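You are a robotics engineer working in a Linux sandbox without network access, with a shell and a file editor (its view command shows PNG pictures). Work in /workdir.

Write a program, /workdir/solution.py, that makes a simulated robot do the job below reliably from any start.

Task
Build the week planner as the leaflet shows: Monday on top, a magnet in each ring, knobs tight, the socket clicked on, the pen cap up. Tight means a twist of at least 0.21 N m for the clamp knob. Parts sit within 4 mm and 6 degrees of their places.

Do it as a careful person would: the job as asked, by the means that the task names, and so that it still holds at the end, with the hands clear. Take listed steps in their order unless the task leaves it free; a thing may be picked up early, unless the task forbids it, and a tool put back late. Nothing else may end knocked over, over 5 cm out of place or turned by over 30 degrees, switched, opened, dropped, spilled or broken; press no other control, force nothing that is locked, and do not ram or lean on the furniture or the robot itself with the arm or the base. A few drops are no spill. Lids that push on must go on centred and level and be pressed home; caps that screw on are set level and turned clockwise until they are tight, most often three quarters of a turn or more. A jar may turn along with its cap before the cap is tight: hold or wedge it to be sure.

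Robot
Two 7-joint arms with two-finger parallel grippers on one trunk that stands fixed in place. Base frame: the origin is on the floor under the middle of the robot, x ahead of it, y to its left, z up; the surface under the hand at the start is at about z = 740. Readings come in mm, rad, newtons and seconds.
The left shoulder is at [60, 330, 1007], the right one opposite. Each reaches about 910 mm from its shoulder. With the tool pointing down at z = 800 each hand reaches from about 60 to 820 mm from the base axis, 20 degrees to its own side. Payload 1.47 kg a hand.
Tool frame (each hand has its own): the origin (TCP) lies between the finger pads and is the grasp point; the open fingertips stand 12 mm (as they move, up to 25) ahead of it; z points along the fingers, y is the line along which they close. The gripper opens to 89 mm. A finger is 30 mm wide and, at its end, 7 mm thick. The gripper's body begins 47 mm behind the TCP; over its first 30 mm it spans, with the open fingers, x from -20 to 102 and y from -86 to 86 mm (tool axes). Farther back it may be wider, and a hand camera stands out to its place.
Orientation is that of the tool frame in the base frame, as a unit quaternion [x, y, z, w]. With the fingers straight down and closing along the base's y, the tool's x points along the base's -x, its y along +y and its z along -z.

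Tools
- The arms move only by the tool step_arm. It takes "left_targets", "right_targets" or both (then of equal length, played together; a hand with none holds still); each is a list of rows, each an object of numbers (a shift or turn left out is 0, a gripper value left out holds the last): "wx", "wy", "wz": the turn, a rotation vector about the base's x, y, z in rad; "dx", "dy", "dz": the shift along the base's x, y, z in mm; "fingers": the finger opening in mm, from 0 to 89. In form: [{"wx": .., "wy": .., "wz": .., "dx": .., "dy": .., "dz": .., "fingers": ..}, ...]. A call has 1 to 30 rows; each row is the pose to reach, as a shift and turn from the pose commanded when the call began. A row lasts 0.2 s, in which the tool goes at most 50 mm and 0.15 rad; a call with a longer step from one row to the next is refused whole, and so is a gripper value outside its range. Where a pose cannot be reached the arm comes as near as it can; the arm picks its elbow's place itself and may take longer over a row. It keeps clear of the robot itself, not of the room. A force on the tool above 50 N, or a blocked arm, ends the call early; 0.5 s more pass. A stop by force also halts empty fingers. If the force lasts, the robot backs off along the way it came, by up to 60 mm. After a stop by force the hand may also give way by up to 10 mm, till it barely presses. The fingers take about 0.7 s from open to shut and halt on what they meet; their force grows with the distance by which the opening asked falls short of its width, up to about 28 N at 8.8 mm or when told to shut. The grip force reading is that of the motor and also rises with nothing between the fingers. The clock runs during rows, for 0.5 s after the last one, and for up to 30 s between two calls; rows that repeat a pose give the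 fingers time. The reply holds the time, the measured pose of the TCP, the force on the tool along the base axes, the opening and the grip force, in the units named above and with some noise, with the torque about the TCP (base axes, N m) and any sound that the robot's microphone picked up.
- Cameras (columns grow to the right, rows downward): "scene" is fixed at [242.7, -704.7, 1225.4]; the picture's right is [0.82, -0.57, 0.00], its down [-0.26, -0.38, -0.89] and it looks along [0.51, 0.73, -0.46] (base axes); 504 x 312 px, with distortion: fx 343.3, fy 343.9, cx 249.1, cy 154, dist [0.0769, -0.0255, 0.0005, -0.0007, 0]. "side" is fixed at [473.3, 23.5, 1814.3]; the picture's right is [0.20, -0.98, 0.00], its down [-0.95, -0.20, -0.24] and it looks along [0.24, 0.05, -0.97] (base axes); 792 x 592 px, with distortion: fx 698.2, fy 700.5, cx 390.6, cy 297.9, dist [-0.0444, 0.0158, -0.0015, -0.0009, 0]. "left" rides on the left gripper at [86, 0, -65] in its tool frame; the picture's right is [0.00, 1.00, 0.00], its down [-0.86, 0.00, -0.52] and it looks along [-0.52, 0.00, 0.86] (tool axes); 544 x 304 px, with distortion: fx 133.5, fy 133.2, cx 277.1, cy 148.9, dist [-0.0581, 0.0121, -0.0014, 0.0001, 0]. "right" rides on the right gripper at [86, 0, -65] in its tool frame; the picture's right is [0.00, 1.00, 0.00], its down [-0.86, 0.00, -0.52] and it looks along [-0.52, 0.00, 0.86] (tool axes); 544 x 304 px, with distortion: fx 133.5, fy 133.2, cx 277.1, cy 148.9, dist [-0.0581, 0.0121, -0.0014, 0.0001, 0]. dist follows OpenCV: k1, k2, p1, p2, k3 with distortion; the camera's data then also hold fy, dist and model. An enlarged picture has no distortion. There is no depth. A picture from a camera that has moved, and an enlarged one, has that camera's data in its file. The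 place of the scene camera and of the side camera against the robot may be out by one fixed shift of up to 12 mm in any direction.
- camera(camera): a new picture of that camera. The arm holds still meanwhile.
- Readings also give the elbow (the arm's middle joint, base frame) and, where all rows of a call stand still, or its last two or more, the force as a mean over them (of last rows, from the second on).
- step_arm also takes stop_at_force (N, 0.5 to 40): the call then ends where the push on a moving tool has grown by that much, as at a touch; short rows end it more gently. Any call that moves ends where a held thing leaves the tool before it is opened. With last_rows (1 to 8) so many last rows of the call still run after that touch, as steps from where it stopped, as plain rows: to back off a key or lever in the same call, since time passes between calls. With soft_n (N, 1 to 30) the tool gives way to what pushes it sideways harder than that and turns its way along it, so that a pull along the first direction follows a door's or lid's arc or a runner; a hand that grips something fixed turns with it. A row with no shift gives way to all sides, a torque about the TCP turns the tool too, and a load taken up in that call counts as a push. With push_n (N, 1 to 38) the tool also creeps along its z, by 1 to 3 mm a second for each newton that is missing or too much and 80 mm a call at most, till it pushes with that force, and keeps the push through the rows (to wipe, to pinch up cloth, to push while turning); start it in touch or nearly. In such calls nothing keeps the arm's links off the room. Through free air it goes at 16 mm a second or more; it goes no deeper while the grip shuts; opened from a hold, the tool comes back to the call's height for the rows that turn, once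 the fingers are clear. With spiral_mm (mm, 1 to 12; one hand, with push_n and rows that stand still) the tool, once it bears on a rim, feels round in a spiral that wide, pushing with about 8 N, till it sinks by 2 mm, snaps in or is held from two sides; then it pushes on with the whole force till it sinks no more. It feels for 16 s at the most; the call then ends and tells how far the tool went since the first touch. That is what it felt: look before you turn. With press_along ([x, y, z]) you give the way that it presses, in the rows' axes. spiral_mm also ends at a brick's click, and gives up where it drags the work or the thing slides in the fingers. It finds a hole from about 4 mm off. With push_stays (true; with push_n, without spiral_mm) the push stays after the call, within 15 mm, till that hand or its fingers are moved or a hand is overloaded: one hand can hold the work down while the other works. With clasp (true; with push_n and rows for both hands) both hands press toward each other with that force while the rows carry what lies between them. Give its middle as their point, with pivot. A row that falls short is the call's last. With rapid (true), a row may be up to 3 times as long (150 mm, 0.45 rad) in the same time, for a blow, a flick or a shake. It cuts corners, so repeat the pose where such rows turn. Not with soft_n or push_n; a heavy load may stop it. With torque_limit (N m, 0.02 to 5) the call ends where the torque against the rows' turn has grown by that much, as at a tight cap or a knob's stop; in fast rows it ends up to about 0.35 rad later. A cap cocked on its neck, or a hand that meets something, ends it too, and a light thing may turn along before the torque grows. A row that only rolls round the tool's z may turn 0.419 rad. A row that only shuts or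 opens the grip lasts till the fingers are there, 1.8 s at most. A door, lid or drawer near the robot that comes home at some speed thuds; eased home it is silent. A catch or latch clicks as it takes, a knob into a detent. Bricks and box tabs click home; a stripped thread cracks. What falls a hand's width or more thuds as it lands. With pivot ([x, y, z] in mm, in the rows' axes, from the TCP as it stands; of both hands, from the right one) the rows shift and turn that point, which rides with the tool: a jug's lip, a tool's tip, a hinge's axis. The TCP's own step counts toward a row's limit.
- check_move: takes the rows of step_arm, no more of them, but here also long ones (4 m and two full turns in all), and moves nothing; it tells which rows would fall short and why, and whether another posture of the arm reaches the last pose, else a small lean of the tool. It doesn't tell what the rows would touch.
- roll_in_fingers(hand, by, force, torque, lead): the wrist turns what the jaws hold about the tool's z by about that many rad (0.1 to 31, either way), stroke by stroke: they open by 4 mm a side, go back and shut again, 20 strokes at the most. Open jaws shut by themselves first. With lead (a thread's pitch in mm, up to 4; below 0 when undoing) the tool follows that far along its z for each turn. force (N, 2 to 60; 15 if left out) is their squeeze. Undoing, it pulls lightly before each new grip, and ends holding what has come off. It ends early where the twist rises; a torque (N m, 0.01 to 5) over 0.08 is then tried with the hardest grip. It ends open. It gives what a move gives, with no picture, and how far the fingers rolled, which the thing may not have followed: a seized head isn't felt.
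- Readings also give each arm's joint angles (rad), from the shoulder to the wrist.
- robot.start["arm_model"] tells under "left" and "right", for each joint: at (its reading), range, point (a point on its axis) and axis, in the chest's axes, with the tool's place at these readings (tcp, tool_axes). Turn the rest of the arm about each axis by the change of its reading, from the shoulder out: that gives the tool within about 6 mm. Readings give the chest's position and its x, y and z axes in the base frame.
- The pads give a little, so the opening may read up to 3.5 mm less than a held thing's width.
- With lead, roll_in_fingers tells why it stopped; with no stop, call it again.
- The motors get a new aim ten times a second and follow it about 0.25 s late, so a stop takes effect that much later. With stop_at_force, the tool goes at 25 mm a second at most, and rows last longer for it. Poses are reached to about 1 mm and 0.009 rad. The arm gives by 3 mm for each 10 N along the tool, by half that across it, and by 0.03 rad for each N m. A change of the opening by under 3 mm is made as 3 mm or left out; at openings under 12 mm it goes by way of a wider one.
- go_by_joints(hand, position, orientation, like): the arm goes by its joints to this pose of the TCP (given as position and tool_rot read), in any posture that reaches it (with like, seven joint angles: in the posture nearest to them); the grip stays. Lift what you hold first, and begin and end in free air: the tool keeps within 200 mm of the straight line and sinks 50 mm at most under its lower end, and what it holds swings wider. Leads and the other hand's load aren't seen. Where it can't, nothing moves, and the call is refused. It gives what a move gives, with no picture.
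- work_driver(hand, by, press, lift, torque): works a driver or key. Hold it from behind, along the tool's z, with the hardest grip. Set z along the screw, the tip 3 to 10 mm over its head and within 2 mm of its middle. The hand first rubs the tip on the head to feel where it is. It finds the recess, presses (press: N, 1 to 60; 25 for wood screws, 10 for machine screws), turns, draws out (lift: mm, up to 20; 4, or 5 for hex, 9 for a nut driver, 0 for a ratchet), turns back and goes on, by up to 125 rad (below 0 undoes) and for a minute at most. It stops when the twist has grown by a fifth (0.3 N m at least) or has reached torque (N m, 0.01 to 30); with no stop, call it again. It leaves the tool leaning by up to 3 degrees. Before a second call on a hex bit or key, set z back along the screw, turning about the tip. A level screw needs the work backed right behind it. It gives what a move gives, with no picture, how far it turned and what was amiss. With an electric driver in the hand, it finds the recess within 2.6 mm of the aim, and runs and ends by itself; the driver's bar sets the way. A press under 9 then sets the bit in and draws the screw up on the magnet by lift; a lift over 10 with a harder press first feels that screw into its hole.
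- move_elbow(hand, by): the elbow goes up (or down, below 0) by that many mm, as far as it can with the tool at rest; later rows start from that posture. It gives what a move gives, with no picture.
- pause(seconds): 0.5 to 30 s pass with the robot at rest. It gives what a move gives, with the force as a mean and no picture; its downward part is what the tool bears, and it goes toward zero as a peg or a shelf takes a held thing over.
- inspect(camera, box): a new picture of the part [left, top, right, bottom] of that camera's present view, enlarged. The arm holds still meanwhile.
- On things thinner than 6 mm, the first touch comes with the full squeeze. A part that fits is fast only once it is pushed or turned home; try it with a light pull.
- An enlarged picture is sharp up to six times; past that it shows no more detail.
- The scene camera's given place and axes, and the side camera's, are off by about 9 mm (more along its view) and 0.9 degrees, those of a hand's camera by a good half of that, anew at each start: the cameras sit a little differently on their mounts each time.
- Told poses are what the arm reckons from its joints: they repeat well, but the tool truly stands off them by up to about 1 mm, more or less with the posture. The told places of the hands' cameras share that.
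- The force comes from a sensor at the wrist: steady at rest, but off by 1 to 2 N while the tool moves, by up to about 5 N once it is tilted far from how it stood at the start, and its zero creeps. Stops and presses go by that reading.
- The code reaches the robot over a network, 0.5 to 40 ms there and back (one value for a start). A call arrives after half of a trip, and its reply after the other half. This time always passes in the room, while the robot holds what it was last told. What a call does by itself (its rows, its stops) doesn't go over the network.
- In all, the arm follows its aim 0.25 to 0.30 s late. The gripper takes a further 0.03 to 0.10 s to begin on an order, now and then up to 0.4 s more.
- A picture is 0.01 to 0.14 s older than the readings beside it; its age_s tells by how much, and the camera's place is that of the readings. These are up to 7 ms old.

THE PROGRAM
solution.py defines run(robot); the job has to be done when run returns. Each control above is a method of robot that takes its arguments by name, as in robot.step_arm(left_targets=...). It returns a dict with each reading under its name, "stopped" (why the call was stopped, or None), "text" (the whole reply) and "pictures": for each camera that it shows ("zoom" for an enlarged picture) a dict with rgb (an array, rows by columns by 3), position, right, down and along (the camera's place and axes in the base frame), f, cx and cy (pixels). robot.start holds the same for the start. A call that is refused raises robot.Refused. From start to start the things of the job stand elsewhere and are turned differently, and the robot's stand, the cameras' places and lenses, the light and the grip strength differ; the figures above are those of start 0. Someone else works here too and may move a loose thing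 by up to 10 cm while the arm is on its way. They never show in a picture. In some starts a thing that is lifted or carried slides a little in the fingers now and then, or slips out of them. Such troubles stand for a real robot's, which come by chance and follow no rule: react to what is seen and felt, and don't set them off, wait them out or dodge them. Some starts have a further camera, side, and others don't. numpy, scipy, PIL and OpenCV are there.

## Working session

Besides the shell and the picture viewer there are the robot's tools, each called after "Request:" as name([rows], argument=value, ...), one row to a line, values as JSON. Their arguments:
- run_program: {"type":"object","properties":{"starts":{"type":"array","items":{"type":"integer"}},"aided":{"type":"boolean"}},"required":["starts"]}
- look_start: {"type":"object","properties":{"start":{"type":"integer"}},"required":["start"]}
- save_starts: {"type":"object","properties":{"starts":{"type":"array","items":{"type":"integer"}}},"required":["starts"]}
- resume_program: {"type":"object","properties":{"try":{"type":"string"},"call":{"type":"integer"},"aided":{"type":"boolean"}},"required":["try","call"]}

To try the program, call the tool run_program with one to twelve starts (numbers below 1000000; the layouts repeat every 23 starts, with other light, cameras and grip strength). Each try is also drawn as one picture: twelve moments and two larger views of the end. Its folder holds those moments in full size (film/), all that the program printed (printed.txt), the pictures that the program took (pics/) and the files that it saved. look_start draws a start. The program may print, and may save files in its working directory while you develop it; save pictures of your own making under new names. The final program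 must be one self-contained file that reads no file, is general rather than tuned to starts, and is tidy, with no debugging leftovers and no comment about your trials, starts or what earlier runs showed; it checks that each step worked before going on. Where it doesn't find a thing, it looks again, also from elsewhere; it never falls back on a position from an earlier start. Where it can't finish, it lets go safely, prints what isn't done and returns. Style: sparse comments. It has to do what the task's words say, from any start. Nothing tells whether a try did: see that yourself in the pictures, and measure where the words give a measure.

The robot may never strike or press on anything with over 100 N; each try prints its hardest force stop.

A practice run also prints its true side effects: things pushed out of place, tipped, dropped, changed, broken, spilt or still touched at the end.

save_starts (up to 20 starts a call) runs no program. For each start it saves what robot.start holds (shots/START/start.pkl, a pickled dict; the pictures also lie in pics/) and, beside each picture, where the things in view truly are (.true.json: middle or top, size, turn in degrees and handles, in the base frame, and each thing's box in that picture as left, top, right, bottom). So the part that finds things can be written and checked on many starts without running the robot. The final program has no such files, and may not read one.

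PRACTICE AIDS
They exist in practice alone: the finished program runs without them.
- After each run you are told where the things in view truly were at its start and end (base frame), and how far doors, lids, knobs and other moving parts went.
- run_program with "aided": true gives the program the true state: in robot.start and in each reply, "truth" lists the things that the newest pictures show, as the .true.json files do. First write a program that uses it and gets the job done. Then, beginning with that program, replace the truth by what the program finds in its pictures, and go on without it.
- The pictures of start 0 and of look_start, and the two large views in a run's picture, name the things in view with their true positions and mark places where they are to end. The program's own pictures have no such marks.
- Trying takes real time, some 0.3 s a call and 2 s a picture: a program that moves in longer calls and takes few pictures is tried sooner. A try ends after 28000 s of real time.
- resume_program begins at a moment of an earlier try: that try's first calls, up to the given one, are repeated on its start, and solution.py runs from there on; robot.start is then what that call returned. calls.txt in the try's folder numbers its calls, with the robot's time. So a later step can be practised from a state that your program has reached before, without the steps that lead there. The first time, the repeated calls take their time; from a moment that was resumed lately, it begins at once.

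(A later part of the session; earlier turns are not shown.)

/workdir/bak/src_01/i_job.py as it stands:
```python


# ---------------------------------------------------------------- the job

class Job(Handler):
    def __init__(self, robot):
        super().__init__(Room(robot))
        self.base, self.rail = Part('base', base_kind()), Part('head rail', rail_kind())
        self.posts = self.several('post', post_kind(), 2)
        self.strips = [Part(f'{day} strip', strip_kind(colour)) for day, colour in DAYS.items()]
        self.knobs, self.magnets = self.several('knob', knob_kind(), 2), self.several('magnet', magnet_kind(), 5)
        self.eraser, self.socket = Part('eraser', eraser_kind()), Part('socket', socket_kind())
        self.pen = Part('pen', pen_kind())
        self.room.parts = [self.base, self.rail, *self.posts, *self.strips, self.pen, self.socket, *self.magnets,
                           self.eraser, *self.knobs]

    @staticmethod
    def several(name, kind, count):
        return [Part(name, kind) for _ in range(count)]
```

```bash
cd /workdir; grep 'TRIAL\|CRASH\|TROUBLE\|TAKE\|~' runs/047*/dev.txt | cut -d']' -f2- | sed 's/TRIAL//' | cut -c1-200 | ./sq | head -60
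```

```text
 TAKE magnet left c4.8 h[3 0 33] o36 [527 47 773] z[0.25 -0.07 -0.97] x[0.9 -0.3 0.3] -> [607 -14 919] z[0.97 0 -0.26] x[-0.3 0 -1]
 first -2.6:1.6 no 5.0:-0.1
 10 None 6.6:-0.1 -2.9:1.5 [0 -0.3] [-0.5 0.1] no 4.0:0.1
 10 1 -1.9:0.2 -1.9:1.6 [-0.5 -0.3] [-0.2 0.1] no 5.2:-0.1
 10 3 -0.2:0.1 -2.7:1.6 [0 -0.1] [-0.3 -0.2] no 4.8:0.1
 10 None 7.0:0.2 -2.2:1.8 [-0.5 -0.1] [-0.5 0.3] no 5.2:0.2
 10 1 -2.0:0.1 -2.4:1.5 [-0.4 -0.2] [0.2 0.2] no 5.2:0.2
 10 3 -0.4:0.2 -2.2:1.6 [0.2 -0.1] [-0.3 0.1] no 5.0:0.4
 10 None 6.6:0.4 -2.4:1.9 [-0.4 0] [-0.5 0.3] no 4.8:-0.1
 10 1 -2.2:0.6 -2.5:1.7 [-0.3 -0.1] [0.4 0.5] no 5.0:0.5
 10 3 -0.5:0.5 -2.1:1.4 [-0.4 -0.1] [0.3 0.1] no 5.3:0.6
 10 None 7.0:0.4 -1.8:1.6 [-0.4 -0.4] [-0.3 0.2] no 5.9:0.0
 ~ step_arm heard: thud | stopped in row 2 (left hand): the held thing left the tool; the commanded pose is now the measured one
 ~ step_arm stopped in row 1 (left hand): the held thing left the tool; the commanded pose is now the measured one
 10 1 -1.9:0.2 -8.1:1.5 [0.2 0.2] [0.5 0.5] no -0.8:0.1
 10 3 0.6:0.3 -7.8:1.2 [-0.1 0] [-0.5 0.4] no -0.5:0.0
 ~ step_arm stopped in row 1 (left hand): the held thing left the tool; the commanded pose is now the measured one
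 10 None 6.6:0.1 -8.2:2.7 [-0.2 0.2] [0.2 0.2] no -1.7:0.0
 ~ step_arm stopped in row 1 (left hand): the held thing left the tool; the commanded pose is now the measured one
 10 1 -2.3:0.1 -8.1:1.7 [0 0.2] [0.4 0.4] no -0.2:0.0
 ~ step_arm stopped in row 1 (left hand): the held thing left the tool; the commanded pose is now the measured one
 10 3 -0.3:0.4 -8.2:2.3 [-0.2 0.1] [0 0.2] no -1.8:-0.1
 10 None 6.5:0.5 -8.0:2.2 [-0.7 0.2] [0.4 0.1] no -0.8:-0.0
 ~ step_arm stopped in row 1 (left hand): the held thing left the tool; the commanded pose is now the measured one
 10 1 -1.8:0.2 -8.6:2.1 [-0.6 0] [0.9 0.2] no -2.1:-0.2
 ~ step_arm stopped in row 1 (left hand): the held thing left the tool; the commanded pose is now the measured one
 10 3 0.0:0.0 -8.1:1.6 [-0.4 -0.2] [-0.1 0.2] no -1.3:-0.4
 ~ step_arm stopped in row 1 (left hand): the held thing left the tool; the commanded pose is now the measured one
 10 None 6.2:-0.4 -8.7:2.5 [-0.1 0.1] [1.2 0.2] no -1.2:-0.4
 10 1 -1.7:-0.3 -8.1:1.5 [-0.3 -0.1] [0.5 0] no -1.1:-0.4
 ~ step_arm stopped in row 1 (left hand): the held thing left the tool; the commanded pose is now the measured one
 10 3 -0.1:-0.1 -8.8:2.2 [-0.1 -0.1] [-0.1 0] no -1.8:-0.1
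 base true[0 1 0] y-90 t0 true[-24.6 -2.2 -147.3] y103 t0
```

```bash
cd /workdir && wc -l src/* && ls runs | tail -12
```

```text
   198 src/a_geometry.py
   160 src/b_arm.py
   200 src/c_vision.py
   231 src/d_kit.py
   353 src/e_motion.py
   133 src/f_survey.py
   145 src/g_plan.py
   500 src/h_handling.py
   270 src/i_job.py
  2190 total
042_start0
042_start7
043_start3
043_start5
044_start0
044_start7
045_start7
046_start1
046_start10
046_start13
046_start20
047_start7
```

```bash
cd /workdir && grep -n "^def \|^class \|^    def " src/i_job.py && cat probes/p20.py && cat mk.sh build.sh
```

```text
9:class Job(Handler):
10:    def __init__(self, robot):
23:    def several(name, kind, count):
26:    def place_base(self):
55:    def rake(self, way):
75:    def site(self, x, y, z, R=np.eye(3)):
78:    def fit_in(self, part, goal, depth, **options):
85:    def stand_post(self, side):
89:    def slide_strip(self, level):
93:    def lay_rail(self):
96:    def screw_knob(self, side):
122:    def nearest(self, parts, point):
128:    def find_rings(self):
150:    def stick_magnet(self, level):
181:    def make_cling(magnet, out, rest):
196:    def stow_eraser(self):
199:    def fit_socket(self):
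210:    def click_socket(self):
242:    def stand_pen(self):
245:    def steps(self):
259:def run(robot):
def trials(job, level, plan):
    ring = job.strips[level].pose @ job.rings[level]
    magnet, out = job.nearest(job.magnets, ring[:3, 3]), ring[:3, 2]
    spot = Spot([ring @ spin for spin in magnet.kind.spins[6::12]], 35 * out, lambda hold: hold.tool[2, 2] < -0.8)
    berth = job.bring(magnet, spot)
    arm, seated = berth.arm, berth.pose @ inverse(magnet.offset)
    rest = arm.weigh()
    def st(): return '%.1f:%.1f' % ((arm.pose - seated)[:3, 3] @ out, (arm.wrench - rest)[0] @ out)
    def pull():
        rec = []
        for _ in range(10):
            arm.shift(0.8 * out); rec.append(st())
            if (arm.wrench - rest)[0] @ out < -1.5: return 'CLING', *rec[-2:]
        return 'no', rec[-1]
    def detach(how):
        arm.creep(-out, 0.5, 10, rest[0]); a, rec = arm.aim, []
        foot = (a @ magnet.offset)[:3, 3]
        for k in range(1, 7):
            if how == 'twist': arm.line(turned(a, about(out, 1.0 * k), foot))
            if how == 'peel': arm.line(turned(a, about(Z, 1.0 * k), foot + 11 * Y))
            if how == 'down': arm.line(shifted(a, -1.3 * k * Z))
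            f, t = arm.wrench - rest; rec.append('%.1f/%.2f' % (np.linalg.norm(f), np.linalg.norm(t)))
            if np.linalg.norm(t) > 0.6 or np.linalg.norm(f) > 12: break
        arm.line(a, 2); r = pull(); say('TRIAL    ', how, *rec, *r); return r[0] == 'no'
    arm.line(shifted(seated, 8 * out), 8, stop_at_force=3)
    arm.creep(-out, 1.2, 20, rest[0]); touch = arm.aim
    a = st(); r = pull(); say('TRIAL first', a, *r); ways = itertools.cycle(['down', 'twist', 'peel'])
    for near, end in plan:
        if r[0] == 'CLING' and not any(detach(next(ways)) for _ in range(3)): break
        arm.line(shifted(touch, 28 * out), 8)
        arm.line(shifted(touch, near * out), 12)
        if end is not None: arm.line(shifted(touch, end * out), 30)
        a = st(); arm.creep(-out, 1.2, 20, rest[0]); b = st(); lat = (arm.pose - arm.aim)[1:3, 3].round(1), (arm.wrench - rest)[0, 1:].round(1)
        r = pull(); say('TRIAL', near, end, a, b, *lat, *r)
    arm.picture(); say('TRIAL base', truly(job.base), truly(magnet))
#!/bin/bash
# mk.sh [@run:call] "stmt"... : dev build with the steps inlined (EXTRA=probe files)
cd /workdir; python3 cfg.py "$@"; echo "CFG = $(python3 -c "import json;print(json.load(open('cfg.json')))")" > tmp/cfg_inline.py
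./build.sh probes/log.py probes/drop.py probes/p19.py $EXTRA tmp/cfg_inline.py
#!/bin/bash
# usage: build.sh [extra dev files...]
cd /workdir
cat src/*.py "$@" > solution.py
(cd /workdir/tmp && python3 -c "import runpy; runpy.run_path('/workdir/solution.py')['run']") && wc -l solution.py
```

```bash
cd /workdir && cat src/i_job.py
```

```text
# ---------------------------------------------------------------- the job

KNOB_TORQUE, SOCKET_PRESS = 0.3, 40.0
SIDES = (('right', 1), ('left', -1))


class Job(Handler):
    def __init__(self, robot):
        super().__init__(Room(robot))
        self.base, self.rail = Part('base', base_kind()), Part('head rail', rail_kind())
        self.posts = self.several('post', post_kind(), 2)
        self.strips = [Part(f'{day} strip', strip_kind(colour)) for day, colour in DAYS.items()]
        self.knobs, self.magnets = self.several('knob', knob_kind(), 2), self.several('magnet', magnet_kind(), 5)
        self.eraser, self.socket = Part('eraser', eraser_kind()), Part('socket', socket_kind())
        self.pen = Part('pen', pen_kind())
        self.rings = {}
        self.room.parts = [self.base, self.rail, *self.posts, *self.strips, self.pen, self.socket, *self.magnets,
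                           self.eraser, *self.knobs]

    @staticmethod
    def several(name, kind, count):
        return [Part(name, kind) for _ in range(count)]

    def place_base(self):
        """Draws the base near and squares it, so that both hands reach all of the finished planner."""
        base = self.base
        small = [*self.magnets, *self.knobs, self.socket, self.eraser]
        fixed = Boxes.join([self.room.boxes([base, *small]), self.room.fixtures['rack'], self.room.fixtures['leaflet']])
        zone = Boxes.spanning([(-140, 140), (-66, 60), (0, 40)])

        def in_the_way(T):
            return [part for part in small if part.pose is not None and zone.at(T).clearance(part.boxes) < 10]

        def cost(T):
            squeeze = 30 - base.shape.boxes.at(T).clearance(fixed)
            stretch = max(np.hypot(T[0, 3] - 40, abs(T[1, 3]) + 210) - 644, 0)
            return len(in_the_way(T)) + abs(T[0, 3] - 624) / 30 + abs(T[1, 3]) / 80 + (squeeze / 12) ** 2 + stretch

        goal = min((frame((x, y, TABLE), about(Z, -90)) for x in range(616, 641, 8) for y in range(-20, 130, 8)), key=cost)
        self.reserved = Boxes.spanning([(-150, 150), (-75, 200), (0, 40)]).at(goal)
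        for part in in_the_way(goal):
            self.move_aside(part)
        spot = Spot([goal], 35 * Z)
        if not Planner(self.room, base).direct(self.here(base), spot):
            ways = [(base.centre[0] - 690) * np.array([-1, slope, 0]) for slope in (0, -0.2, 0.2, -0.4, 0.4)]
            way = max(ways, key=lambda way: min(base.boxes.at(frame(s * way)).clearance(fixed, 20) for s in (0.3, 0.6, 1)))
            self.reserved = Boxes.join([self.reserved, zone.at(base.pose)])
            for part in in_the_way(shifted(base.pose, way)):
                self.move_aside(part)
            self.rake(way)
        self.set_down(base, self.bring(base, spot))

    def rake(self, way):
        """Drags the base nearer with the fingertips hooked behind its ridge."""
        base, opening = self.base, 60
        for pitch, arm in itertools.product((30, 40, 50), self.room.arms):
            R, behind = tool_axes(90, pitch), 45 + 13 * np.tan(np.radians(pitch))
            hook = frame((0, behind, RIDGE_TOP - 13) - R @ (-16, 0, fingertip(opening)), R)
            tool, obstacles = base.pose @ hook, arm.obstacles()
            poses = [shifted(tool, 50 * Z), tool, shifted(tool, way)]
            if gripper_boxes(opening).at(tool).clearance(obstacles) > 2 and len(arm.postures(poses, obstacles)[1]):
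                self.make_way(arm.other, base.centre)
                arm.travel(poses[0], poses[1:], opening=opening)
                self.look_at(arm, base)
                if not arm.line(base.pose @ hook, 5, stop_at_force=6):
                    arm.shift(way, 8, stop_at_force=20)
                arm.shift(5 * base.pose[:3, 1])
                arm.shift(50 * Z)
                base.put(shifted(base.pose, way))
                return self.survey()
        raise Trouble('the base is out of reach')

    def site(self, x, y, z, R=np.eye(3)):
        return self.base.pose @ frame((x, y, z), R)

    def fit_in(self, part, goal, depth, **options):
        if part.is_at(goal, 3):
            return part.put(part.pose, self.base)
        berth = self.insert(part, goal, depth, **options)
        self.let_go(part, berth, self.base)
        self.confirm(berth.arm.other, part)

    def stand_post(self, side):
        goal = self.site(side * HOLE_X, RIDGE_Y, POST_FOOT, about(Z, 90 + 90 * side))
        self.fit_in(self.nearest(self.posts, goal[:3, 3]), goal, RIDGE_TOP - POST_FOOT)

    def slide_strip(self, level):
        height = RIDGE_TOP + level * STRIP_HEIGHT
        self.fit_in(self.strips[level], self.site(0, RIDGE_Y, height), POST_FOOT + POST_BODY - height)

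    def lay_rail(self):
        self.fit_in(self.rail, self.site(0, RIDGE_Y, POST_FOOT + POST_BODY), POST_LENGTH - POST_BODY)

    def screw_knob(self, side):
        """Sets a knob on its stud, centres the fingers on it and turns it till it is tight."""
        goal = self.site(side * STUD_X, RIDGE_Y, RAIL_TOP)
        knob, depth = self.nearest(self.knobs, goal[:3, 3]), POST_FOOT + POST_LENGTH - RAIL_TOP
        berth = self.insert(knob, goal, depth, lambda hold: hold.tool[2, 2] < -0.999, slack=depth - 3.5)
        arm = berth.arm
        self.park(arm.other)
        knob.put(knob.pose, self.base)
        arm.grip(berth.opening)
        axis = Sighting(knob.kind, knob.pose, [self.view_of(arm, knob)], (1.5, 1.5, 0.3, 0.3, 0.3, 0)).pose[:2, 3]
        knob.put(berth.pose, self.base)
        for _ in range(9):
            centred = frame((*axis, goal[2, 3] + 5 + fingertip(30)), tool_axes(heading(arm.aim[:3, 0]), 0))
            arm.line(centred, 5, stop_at_force=8)
            reply = self.room.call('roll_in_fingers', hand=arm.hand, by=8.5, torque=KNOB_TORQUE, lead=1.25)['text']
            arm.aim = arm.pose
            if 'rose to the torque' in reply or 'shut on nothing' in reply:
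                break
        self.let_go(knob, berth, self.base)
        if 'shut on nothing' in reply:
            knob.put(None)
            raise Trouble('the knob has fallen off')
        if 'rose to the torque' not in reply:
            raise DeadEnd('the knob does not get tight')
        self.confirm(arm, knob)

    def nearest(self, parts, point):
        loose = [part for part in parts if part.pose is not None and not part.rides(self.base)]
        if not loose:
            raise Trouble(f'no {parts[0].name} is to be seen')
        return min(loose, key=lambda part: np.linalg.norm(part.centre - point))

    def find_rings(self):
        """Looks at the planner from the front for where the rings are printed."""
        arm, faces = self.room.left, [placed(strip.pose, strip.kind.inner[:20]) for strip in self.strips]
        self.make_way(arm.other, self.base.centre)
        self.watch(arm, np.vstack(faces), self.base.pose[:3, 1], self.strips)
        view = self.view_on_site(arm, None, np.vstack([grown(strip, strip.pose, 15) for strip in self.strips]))
        places = np.arange(-85, 85, 0.5)
        centres = np.array([[(x, -3, STRIP_HEIGHT / 2 + z) for x in places] for z in np.arange(-2, 2.1, 0.5)])
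        for level, strip in enumerate(self.strips):
            def light(radius):
                points = placed(strip.pose, circle(radius, 0)[:, [0, 2, 1]] + centres.reshape(-1, 1, 3))
                return sample(view.image, view.project(points)).sum(2)

            contrast = np.percentile(np.minimum(light(10), light(14)) / light(12), 35, axis=1)
            contrast = contrast.reshape(centres.shape[:2]).max(0) - 1
            x = places[contrast.argmax()]
            if contrast.max() < 0.02 + contrast[np.abs(places - x) > 4].max():
                raise Trouble(f'the ring on the {strip.name} is not to be seen')
            self.rings[level] = frame((x, -3, STRIP_HEIGHT / 2), about(X, 90))
        for level, strip in enumerate(self.strips):
            strip.shape.loop(placed(self.rings[level], circle(12, 0)), -Y).done()

    def stick_magnet(self, level):
        """Sets a magnet on its ring with the fingers at its sides, and slides it to the middle if it settles off it."""
        ring = self.strips[level].pose @ self.rings[level]
        magnet, out, around = self.nearest(self.magnets, ring[:3, 3]), ring[:3, 2], placed(ring, circle(70, 0))
        spot = Spot([ring @ spin for spin in magnet.kind.spins[6::12]], 35 * out, lambda hold: hold.tool[2, 2] < -0.8)
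        berth = self.bring(magnet, spot)
        arm, seated = berth.arm, berth.pose @ inverse(magnet.offset)
        self.view_on_site(arm, magnet, around, 0.35)
        rest = arm.weigh()[0]
        arm.line(shifted(seated, 8 * out), 8, stop_at_force=3)
        for allowed in (2.2, 2.2, 2.5, 2.8, 3.1, 3.5, 4.0):
            self.make_cling(magnet, out, rest)
            magnet.put(berth.pose, self.base)
            arm.grip(berth.opening)
            views = [self.view_on_site(arm, magnet, around, 0)]
            sighting = Sighting(magnet.kind, ring, views, (4, 4, 0.7, 0.5, 0.5, 0), ring[:3, :3])
            seen, miss = sighting.quality > 0.12, ring[:3, :2] @ placed(inverse(ring), sighting.pose[:3, 3])[:2]
            if seen and np.linalg.norm(miss) < allowed:
                return arm.line(backed(arm.aim), 20)
            arm.shift(flattened(miss * seen + (seated - arm.aim)[:3, 3], out), 5, stop_at_force=5)
            arm.grip(4)
            if arm.width < 10:
                self.let_go(magnet, berth)
                magnet.put(None)
                raise Trouble('the magnet has fallen off')
            arm.slide(seated, out)
            magnet.put(berth.pose, arm)
        self.let_go(magnet, berth, self.base)
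        raise DeadEnd('the magnet does not stay in its ring')

    @staticmethod
    def make_cling(magnet, out, rest):
        """Touches the held magnet to its strip, afresh if need be, till a light pull shows that it clings."""
        arm = magnet.carrier
        for _ in range(15):
            arm.creep(-out, 1.2, 20, rest)
            touching = arm.aim
            if arm.creep(out, 1.2, 6, rest):
                return arm.creep(-out, 0, 8, rest)
            arm.line(shifted(touching, 28 * out), 8)
            magnet.check_held()
            rest = arm.weigh()[0]
            arm.line(shifted(touching, 1.2 * out), 30)
        arm.shift(35 * out, 8)
        raise Trouble('the magnet does not cling')

    def stow_eraser(self):
        self.fit_in(self.eraser, self.site(*POCKET, POCKET_FLOOR), PLATE_TOP - POCKET_FLOOR)

    def fit_socket(self):
        socket, goal, snaps = self.socket, self.site(*SOCKET_STUD, PLATE_TOP), self.room.snaps
        if not socket.is_at(goal, 8):
            berth = self.insert(socket, goal, 8, slack=7.3)
            if self.room.snaps == snaps and (socket.pose - goal)[2, 3] < 2:
                berth.arm.shift(berth.spot.lift, 8)
                socket.regrip(socket.pose @ socket.kind.lookalikes[1])
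                raise Trouble('the socket is upside down')
            self.let_go(socket, berth, self.base)
        self.confirm(self.click_socket(), socket)

    def click_socket(self):
        """Presses the socket home with a fingertip on either side of its rim; tells which arm did."""
        top, opening, snaps = self.site(*SOCKET_STUD, SOCKET_TOP), 15, self.room.snaps
        for pitch, roll, arm in itertools.product((15, 25, 35), (0, 180), self.room.arms[::-1]):
            R = tool_axes(90, pitch) @ about(Z, roll)
            edge = np.array([16 if roll else -16, 0, fingertip(opening)])
            tool, obstacles = top @ frame(-R @ edge, R), arm.obstacles([self.socket])
            poses = [backed(shifted(tool, 15 * Z), 40), shifted(tool, 15 * Z), shifted(tool, -10 * Z)]
            if gripper_boxes(opening).at(tool).clearance(obstacles) > 8 and len(arm.postures(poses, obstacles)[1]):
                break
        else:
            raise DeadEnd('no hand can press on the socket')
        self.make_way(arm.other, top[:3, 3])
        arm.travel(poses[0], poses[1:], opening=opening)
        arm.line(poses[1], 10)
        rest = arm.weigh()[0]
        arm.line(tool, 3, stop_at_force=4)
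        for _ in range(45):
            force, height = arm.wrench[0] - rest, (arm.pose - tool)[2, 3]
            home = self.room.snaps > snaps or force[2] > SOCKET_PRESS and height < 1.5
            if home or force[2] > SOCKET_PRESS or height < -5:
                break
            arm.shift(np.r_[0.15 * force[:2], -1.5])
        arm.line(poses[1], 5)
        arm.line(poses[0])
        arm.grip(60)
        if height < -5:
            self.socket.put(None)
        if not home:
            raise Trouble('the socket has not clicked on')
        return arm

    def stand_pen(self):
        self.fit_in(self.pen, self.site(*SOCKET_STUD, PEN_FLOOR), SOCKET_TOP - PEN_FLOOR)

    def steps(self):
        yield 'finding the parts', self.start
        yield 'placing the base', self.place_base
        yield from ((f'the {name} post', self.stand_post, side) for name, side in SIDES)
        yield from ((f'the {day} strip', self.slide_strip, level) for level, day in enumerate(DAYS))
        yield 'the head rail', self.lay_rail
        yield from ((f'the {name} knob', self.screw_knob, side) for name, side in SIDES)
        yield 'finding the rings', self.find_rings
        yield from ((f'the {day} magnet', self.stick_magnet, level) for level, day in reversed(list(enumerate(DAYS))))
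        yield 'the eraser', self.stow_eraser
        yield 'the socket', self.fit_socket
        yield 'the pen', self.stand_pen


def run(robot):
    job = Job(robot)
    steps = list(job.steps())
    try:
        while steps:
            job.attempt(*steps[0][1:])
            steps.pop(0)
        print('The week planner is built.')
    except (Trouble, DeadEnd) as reason:
        print(f'Stopped, as {reason}. Not done: ' + ', '.join(name for name, *_ in steps) + '.')
    finally:
        job.stand_clear()
```

```bash
cd /workdir && cat src/h_handling.py | cut -c1-220 | head -260
```

```text
# ---------------------------------------------------------------- looking, taking and setting down

STATIONS = (('left', 600, 340), ('right', 610, -300), ('right', 600, 30))
SPARE_STATIONS = (('left', 520, 560), ('right', 520, -540), ('left', 520, 150), ('right', 690, -380), ('right', 520, -140))
WORK_AREA = (-600, 715)
RETRIES = 8
ABOVE_RIM = 25.0
SEARCH = ((0, 0), (0, 1.8), (0, -1.8), (1.8, 0), (-1.8, 0), (0, 3.5), (0, -3.5), (3.5, 0), (-3.5, 0))
RELAY_POINTS = ((540, 0), (540, -200), (540, 200), (620, -480), (620, 520), (480, -330), (480, 330))


def grown(part, T, margin):
    low, high = part.shape.low - margin, part.shape.high + margin
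    return placed(T, list(itertools.product(*zip(low, high))))


class Handler:
    """Keeps track of the parts and moves them about."""

    def __init__(self, room):
        self.room, self.edge, self.reserved = room, None, Boxes.join([])
        self.surveys, self.handled = 0, None

    def start(self):
        for arm in self.room.arms:
            for x, y in ((600, 330), (640, 470), (680, 200)):
                arm.travel(frame((x, y * arm.side, TABLE + 250), tool_axes(0, 30)))
                if arm.calibrate() > 0.6:
                    break
            else:
                raise Trouble(f'the {arm.hand} camera does not show its fingers clearly')
            view = arm.picture()
            ground = np.array([(x, y, TABLE) for x in range(520, 860, 8) for y in range(-560, 560, 8)])
            arm.white = np.median(view.values(view.image, ground[view.sees(ground)]), 0) / TABLE_COLOUR
        self.survey()

    def overview(self, stations):
        views = []
        for hand, x, y in stations:
            arm, y = getattr(self.room, hand), y + (0, 0, 50, -50)[self.surveys % 4]
            try:
                self.make_way(arm.other, np.array([x, y, TABLE + 280]))
                arm.travel(frame((x, y, TABLE + 280), tool_axes(0, 30)), opening=89)
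            except Trouble:
                continue
            tall = self.room.boxes([part for part in self.room.parts if part.carrier is None])
            for near, far in ((x - 110, x + 220), (x + 190, x + 520)):
                view = arm.picture([(near, y - 290, TABLE), (far, y + 290, TABLE)])
                views.append(view.block(Boxes.join([view.blockers, tall])))
        return views

    def survey(self):
        """Finds the loose parts that are not where they were, from further stations if need be."""
        views = self.overview(STATIONS)
        if self.edge is None:
            chart = Map(views)
            self.edge = chart.table_edge()
            self.room.fixtures.update(leaflet=chart.leaflet(), rack=chart.rack(self.edge))
        former = {part: part.pose for part in self.room.parts if part.carrier is None}
        lost = [part for part in former if part is self.handled or part.pose is None or self.gone(part, views)]
        for part in lost:
            part.put(None)
        if not self.identify(lost, former, views):
            self.identify(lost, former, views + self.overview(SPARE_STATIONS))
        for part in lost:
            part.put(former[part] if part.pose is None else part.pose)
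        self.surveys += 1

    def gone(self, part, views):
        sighting = self.sight(part.kind, part.pose, views)
        return sighting.fit.count > 10 and (sighting.quality < 0.25 or not part.is_at(sighting.pose, 6))

    def identify(self, parts, former, views):
        """Looks for those of the parts whose places are unknown; tells whether all were found."""
        chart = Map(views)
        ground = np.stack(np.broadcast_arrays(chart.XS[:, None], chart.YS, TABLE + 1), -1)
        behind = self.room.fixtures['leaflet'].distances(ground.reshape(-1, 3)).min(0, initial=99) < 5
        allowed = ~behind.reshape(ground.shape[:2]) & (ground[..., 0] > self.edge) & (np.abs(ground[..., 1]) < 700)
        for kind in dict.fromkeys(part.kind for part in parts if part.pose is None):
            alike = [part for part in self.room.parts if part.kind is kind]
            guesses = [guess for up in kind.ups for guess in chart.guesses(kind, up, allowed, len(alike) + 2)]
            sightings = [(merit, self.sight(kind, self.supported(kind, T), views)) for merit, T in guesses]
            for merit, sighting in sorted(sightings, key=lambda s: -s[0] / 2 - s[1].quality):
                part, least = next((part for part in alike if part.pose is None), None), 0.35 if self.surveys else 0.53
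                if part and merit / 2 + sighting.quality > least and self.vacant(kind, sighting.pose):
                    likely = frame(R=about(Z, -90)) if former[part] is None else former[part]
                    pose = min((sighting.pose @ flip for flip in kind.lookalikes), key=lambda T: gap(T, likely)[1])
                    sigma = (4, 4, 0.3, 0, 0, 2)
                    part.put(Sighting(kind, pose, sighting.views, sigma).best_lookalike(sigma).pose)
                    if self.surveys and (part is self.handled or not part.is_at(likely, 6)):
                        self.examine(part)
        return all(part.pose is not None for part in parts)

    def vacant(self, kind, T):
        """Tells whether a part could be at T; once things have fallen, it may lie on others, or across its like."""
        boxes, long = kind.shape.boxes.at(T), T[:3, :3] @ kind.long
        for other in self.room.parts:
            if other.pose is not None and other.boxes.clearance(boxes) < -5:
                across = kind.slender and other.kind.slender and abs(long @ other.pose[:3, :3] @ other.kind.long) < 0.97
                if not self.surveys or other.kind.colour == kind.colour and not across:
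                    return False
        return self.room.fixtures['leaflet'].clearance(boxes) > -8

    def examine(self, part):
        """Measures a part that may have fallen anyhow in three close views, and forgets it if they do not show it."""
        kind, guess, views = part.kind, part.pose, []
        arm = self.room.left if part.centre[1] > self.room.parts[0].centre[1] else self.room.right
        self.make_way(arm.other, part.centre)
        for line in unit(np.array([(1, 1, -1.3), (1, 0, -3), (1, -1, -1.3)])):
            with contextlib.suppress(Trouble):
                self.watch(arm, placed(guess, kind.inner), 2 * line, [part], dips=(45, 70))
                views.append(self.view_of(arm, part, 80 if kind.slender else 35, shade=0.9 if kind.colour == 'light' else 0.4))
        if views:
            sighting = fallen_sighting(kind, guess, views, self.edge + 3, self.room.random)
            part.put(None)
            part.put(sighting.pose if sighting.quality > 0.3 and self.vacant(kind, sighting.pose) else None)

    def supported(self, kind, T):
        """A pose on the table, raised if the part lies in the rack or in its cradle."""
        foot = np.r_[placed(T, kind.shape.middle)[:2], TABLE]
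        in_rack = self.room.fixtures['rack'].distances(foot[None]).min(initial=9) < 1
        return shifted(T, max(in_rack * RACK_FLOOR, kind.cradle) * Z)

    @staticmethod
    def sight(kind, T, views, sigma=(5, 5, 0.5, 0, 0, 4)):
        corners = placed(T, kind.shape.corners[::3])

        def sharpness(view):
            return view.sees(corners).mean() ** 3 * view.f / np.sum((view.eye - corners.mean(0)) ** 2)

        return Sighting(kind, T, sorted(views, key=sharpness)[-2:], sigma)

    def make_way(self, arm, point, distance=330):
        """Sends an idle arm off to its own side if it is near the point."""
        if not arm.load and (arm.body().distances(point[None]).min() < distance - 120 or arm.pose[1, 3] * arm.side < 200):
            self.park(arm)

    def park(self, arm):
        places = ((430, 520, 270, 20), (480, 480, 320, 45), (520, 440, 300, 70))
        if not any(arm.reach(frame((x, y * arm.side, TABLE + z), tool_axes(0, pitch))) for x, y, z, pitch in places):
            raise Trouble(f'the {arm.hand} arm cannot get out of the way')

    def view_of(self, arm, part, margin=12, shade=0.4):
        view, fixtures = arm.picture(grown(part, part.pose, margin)), self.room.fixtures
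        view.shade = shade
        return view.block(Boxes.join([view.blockers, self.room.boxes([part]), fixtures['rack'], fixtures['leaflet']]))

    def look_at(self, arm, part):
        """Measures a part where it lies or is held; fails if it is no longer there."""
        view, kind, held = self.view_of(arm, part, 18), part.kind, isinstance(part.carrier, Arm)
        sigma = (1.5, 1.5, 1.5, 0.5, 0.5, 0.5) if held else (4, 4, 1, 0.2, 0.2, 3)
        sighting = Sighting(kind, part.pose, [view], sigma).or_slid(sigma)
        if held and sighting.quality < 0.45:
            return
        if sighting.quality < 0.3:
            raise Trouble(f'the {part.name} is not where it was')
        doubtful = sighting.marks and sighting.mismatch > 0.3
        best = sighting.best_lookalike(np.array(sigma) / 2, 0.15) if doubtful else sighting
        sunk = 0 if held else (part.centre - placed(best.pose, part.shape.middle))[2]
        part.put(shifted(best.pose, sunk * Z), part.carrier)
        if best is not sighting:
            raise Trouble(f'the {part.name} lies another way round')

    def look_in_hand(self, arm, part):
        """Follows how the part slides in the fingers by comparing looks; fails if it has slipped out."""
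        part.check_held()
        tool, views, kind = arm.pose, [self.view_of(arm, part)], part.kind
        grasp = tool[:3, :3], tool[:3, 3]
        if part.looks is None:
            sighting = Sighting(kind, part.pose, views, (1.5, 0.3, 0.7, 0.2, 0.4, 0.3), *grasp)
            across = tool[:3, 0] @ (placed(sighting.pose, part.shape.middle) - part.centre)
            part.put(shifted(part.pose, across * tool[:3, 0] * (not kind.slender)), arm)
            part.looks = inverse(tool) @ sighting.pose
            return
        former, wide = tool @ part.looks, (3, 0.2, 3, 0.2, 3, 0.2)
        same = Sighting(kind, former, views, (0.5, 0.2, 0.5, 0.2, 0.3, 0.2), *grasp)
        moved = Sighting(kind, former, views, wide, *grasp).or_slid(wide)
        if moved.fit.score > max(same.fit.score + 0.15, 0.3) and moved.quality > same.quality:
            part.regrip(moved.pose @ inverse(former) @ part.pose)
            part.looks = inverse(tool) @ moved.pose

    def watch(self, arm, points, line, skip, avoid=(), dips=(12, 27, 45)):
        """Takes a free hand to where its camera sees the points, as nearly along the line as may be."""
        centre, distance = (points.min(0) + points.max(0)) / 2, 150 + 0.35 * np.linalg.norm(np.ptp(points, axis=0))
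        screens = Boxes.join([arm.other.body(), self.room.boxes(skip)])
        obstacles, hand, stands = Boxes.join([arm.obstacles(), *avoid]), gripper_boxes(89), []
        for yaw, dip, lean, far in itertools.product(range(-100, 101, 20), dips, (15, 35), (1, 1.3)):
            sight, R = about(Z, yaw) @ about(Y, dip) @ X, tool_axes(yaw, 121 - dip - lean)
            T = frame(centre - far * distance * sight - R @ arm.mount[:3, 3], R)
            cost = far / 3 + yaw * arm.side / 900 + max(TABLE + 120 - T[2, 3], 0) / 150
            stands.append((cost - abs(sight @ line) - 1.5 * arm.sees_from(T, points, screens), T))
        fit = (T for _, T in sorted(stands, key=lambda stand: stand[0])
               if hand.at(T).clearance(obstacles) > 25 and arm.postures([T], obstacles, 10)[1].min(initial=99) < 5)
        if not any(arm.reach(T, opening=89, avoid=avoid) for T in itertools.islice(fit, 6)):
            raise Trouble(f'the {arm.hand} hand has nowhere to watch from')

    def view_on_site(self, arm, part, points, least=0.48):
        """A view of the part whose camera pose is trued up by what it shows of the planner so far."""
        base, built = self.room.parts[0], Shape(2.5)
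        for other in self.room.parts:
            if other is base or other.rides(base) and other is not part:
                built.include(other.shape, inverse(base.pose) @ other.pose)
        view = arm.picture(points)
        hands, view.shade = view.blockers, 0.4
        loose = self.room.boxes([other for other in self.room.parts if other is base or other.rides(base) and other is not part])
        fit = Fit([(built.done(), view.block(Boxes.join([hands, loose])))], base.pose, (2, 2, 2, 0.3, 0.3, 0.4), pivot=points.mean(0))
        if fit.score < least:
            raise Trouble('the base is not where it was')
        view.pose = base.pose @ inverse(fit.pose) @ view.pose
        return view.block(Boxes.join([hands, self.room.boxes([part])]))

    def line_up(self, part, seat):
        """Measures how a held part stands to the rim of its seat; the fingers hide so much of a short one that it takes both cameras."""
        arm, kind, ends = part.carrier, part.kind, grown(part, seat, 20)
        tool, points = arm.pose, np.vstack([grown(part, part.pose, 15), ends, ends - 20 * Z])
        views = [self.view_on_site(arm.other, part, points)]
        if not kind.slender:
            with contextlib.suppress(Trouble):
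                views.append(self.view_on_site(arm, part, points))
        sigma, grasp = (3, 0.5, 3, 0.3, 2, 0.3), (tool[:3, :3], tool[:3, 3])
        best = Sighting(kind, part.pose, views, sigma, *grasp).or_slid(sigma)
        for angle in (8, -8, 16, -16, 24, -24):
            if best.quality < 0.4:
                other = Sighting(kind, turned(part.pose, about(tool[:3, 1], angle), tool[:3, 3]), views, sigma, *grasp)
                best = other if other.quality > max(best.quality + 0.1, 0.4) else best
        if best.marks and best.mismatch > 0.3:
            best = best.best_lookalike(np.array(sigma) / 4, 0.15)
        change = gap(best.pose, part.pose)
        if best.quality > 0.3:
            part.regrip(best.pose)
            part.looks = None
        return change[0] < 8 and change[1] < 5 if best.quality > 0.3 else not kind.slender

    def confirm(self, arm, part):
        """Checks that a part sits where it was put."""
        sigma = (2, 2, 2, 1, 1, 1)
        sighting = Sighting(part.kind, part.pose, [self.view_on_site(arm, part, grown(part, part.pose, 30))], sigma)
        if sighting.quality < 0.25 or np.linalg.norm(placed(sighting.pose, part.shape.middle) - part.centre) > 4:
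            part.put(part.pose)
            raise Trouble(f'the {part.name} is not in its place')

    def take(self, part, leg):
        berth, giver, self.handled = leg.take, part.carrier, part
        arm, hold = berth.arm, berth.hold
        if not isinstance(giver, Arm):
            part.put(berth.pose, giver)
            self.make_way(arm.other, part.centre)
        tool = part.pose @ berth.grasp
        arm.travel(backed(tool), [tool, shifted(tool, berth.spot.lift)], leg.like, berth.opening)
        self.look_at(arm, part)
        tool = part.pose @ berth.grasp
        if arm.line(backed(tool, 35)) or arm.line(tool, 5, stop_at_force=8):
            arm.line(backed(tool))
            raise Trouble(f'something is in the way of the {part.name}')
        arm.grip(max(hold.width - 12, 0))
        if not hold.fits(arm.width) or arm.width > hold.width + 2.5:
            arm.grip(berth.opening)
            arm.line(backed(tool))
```

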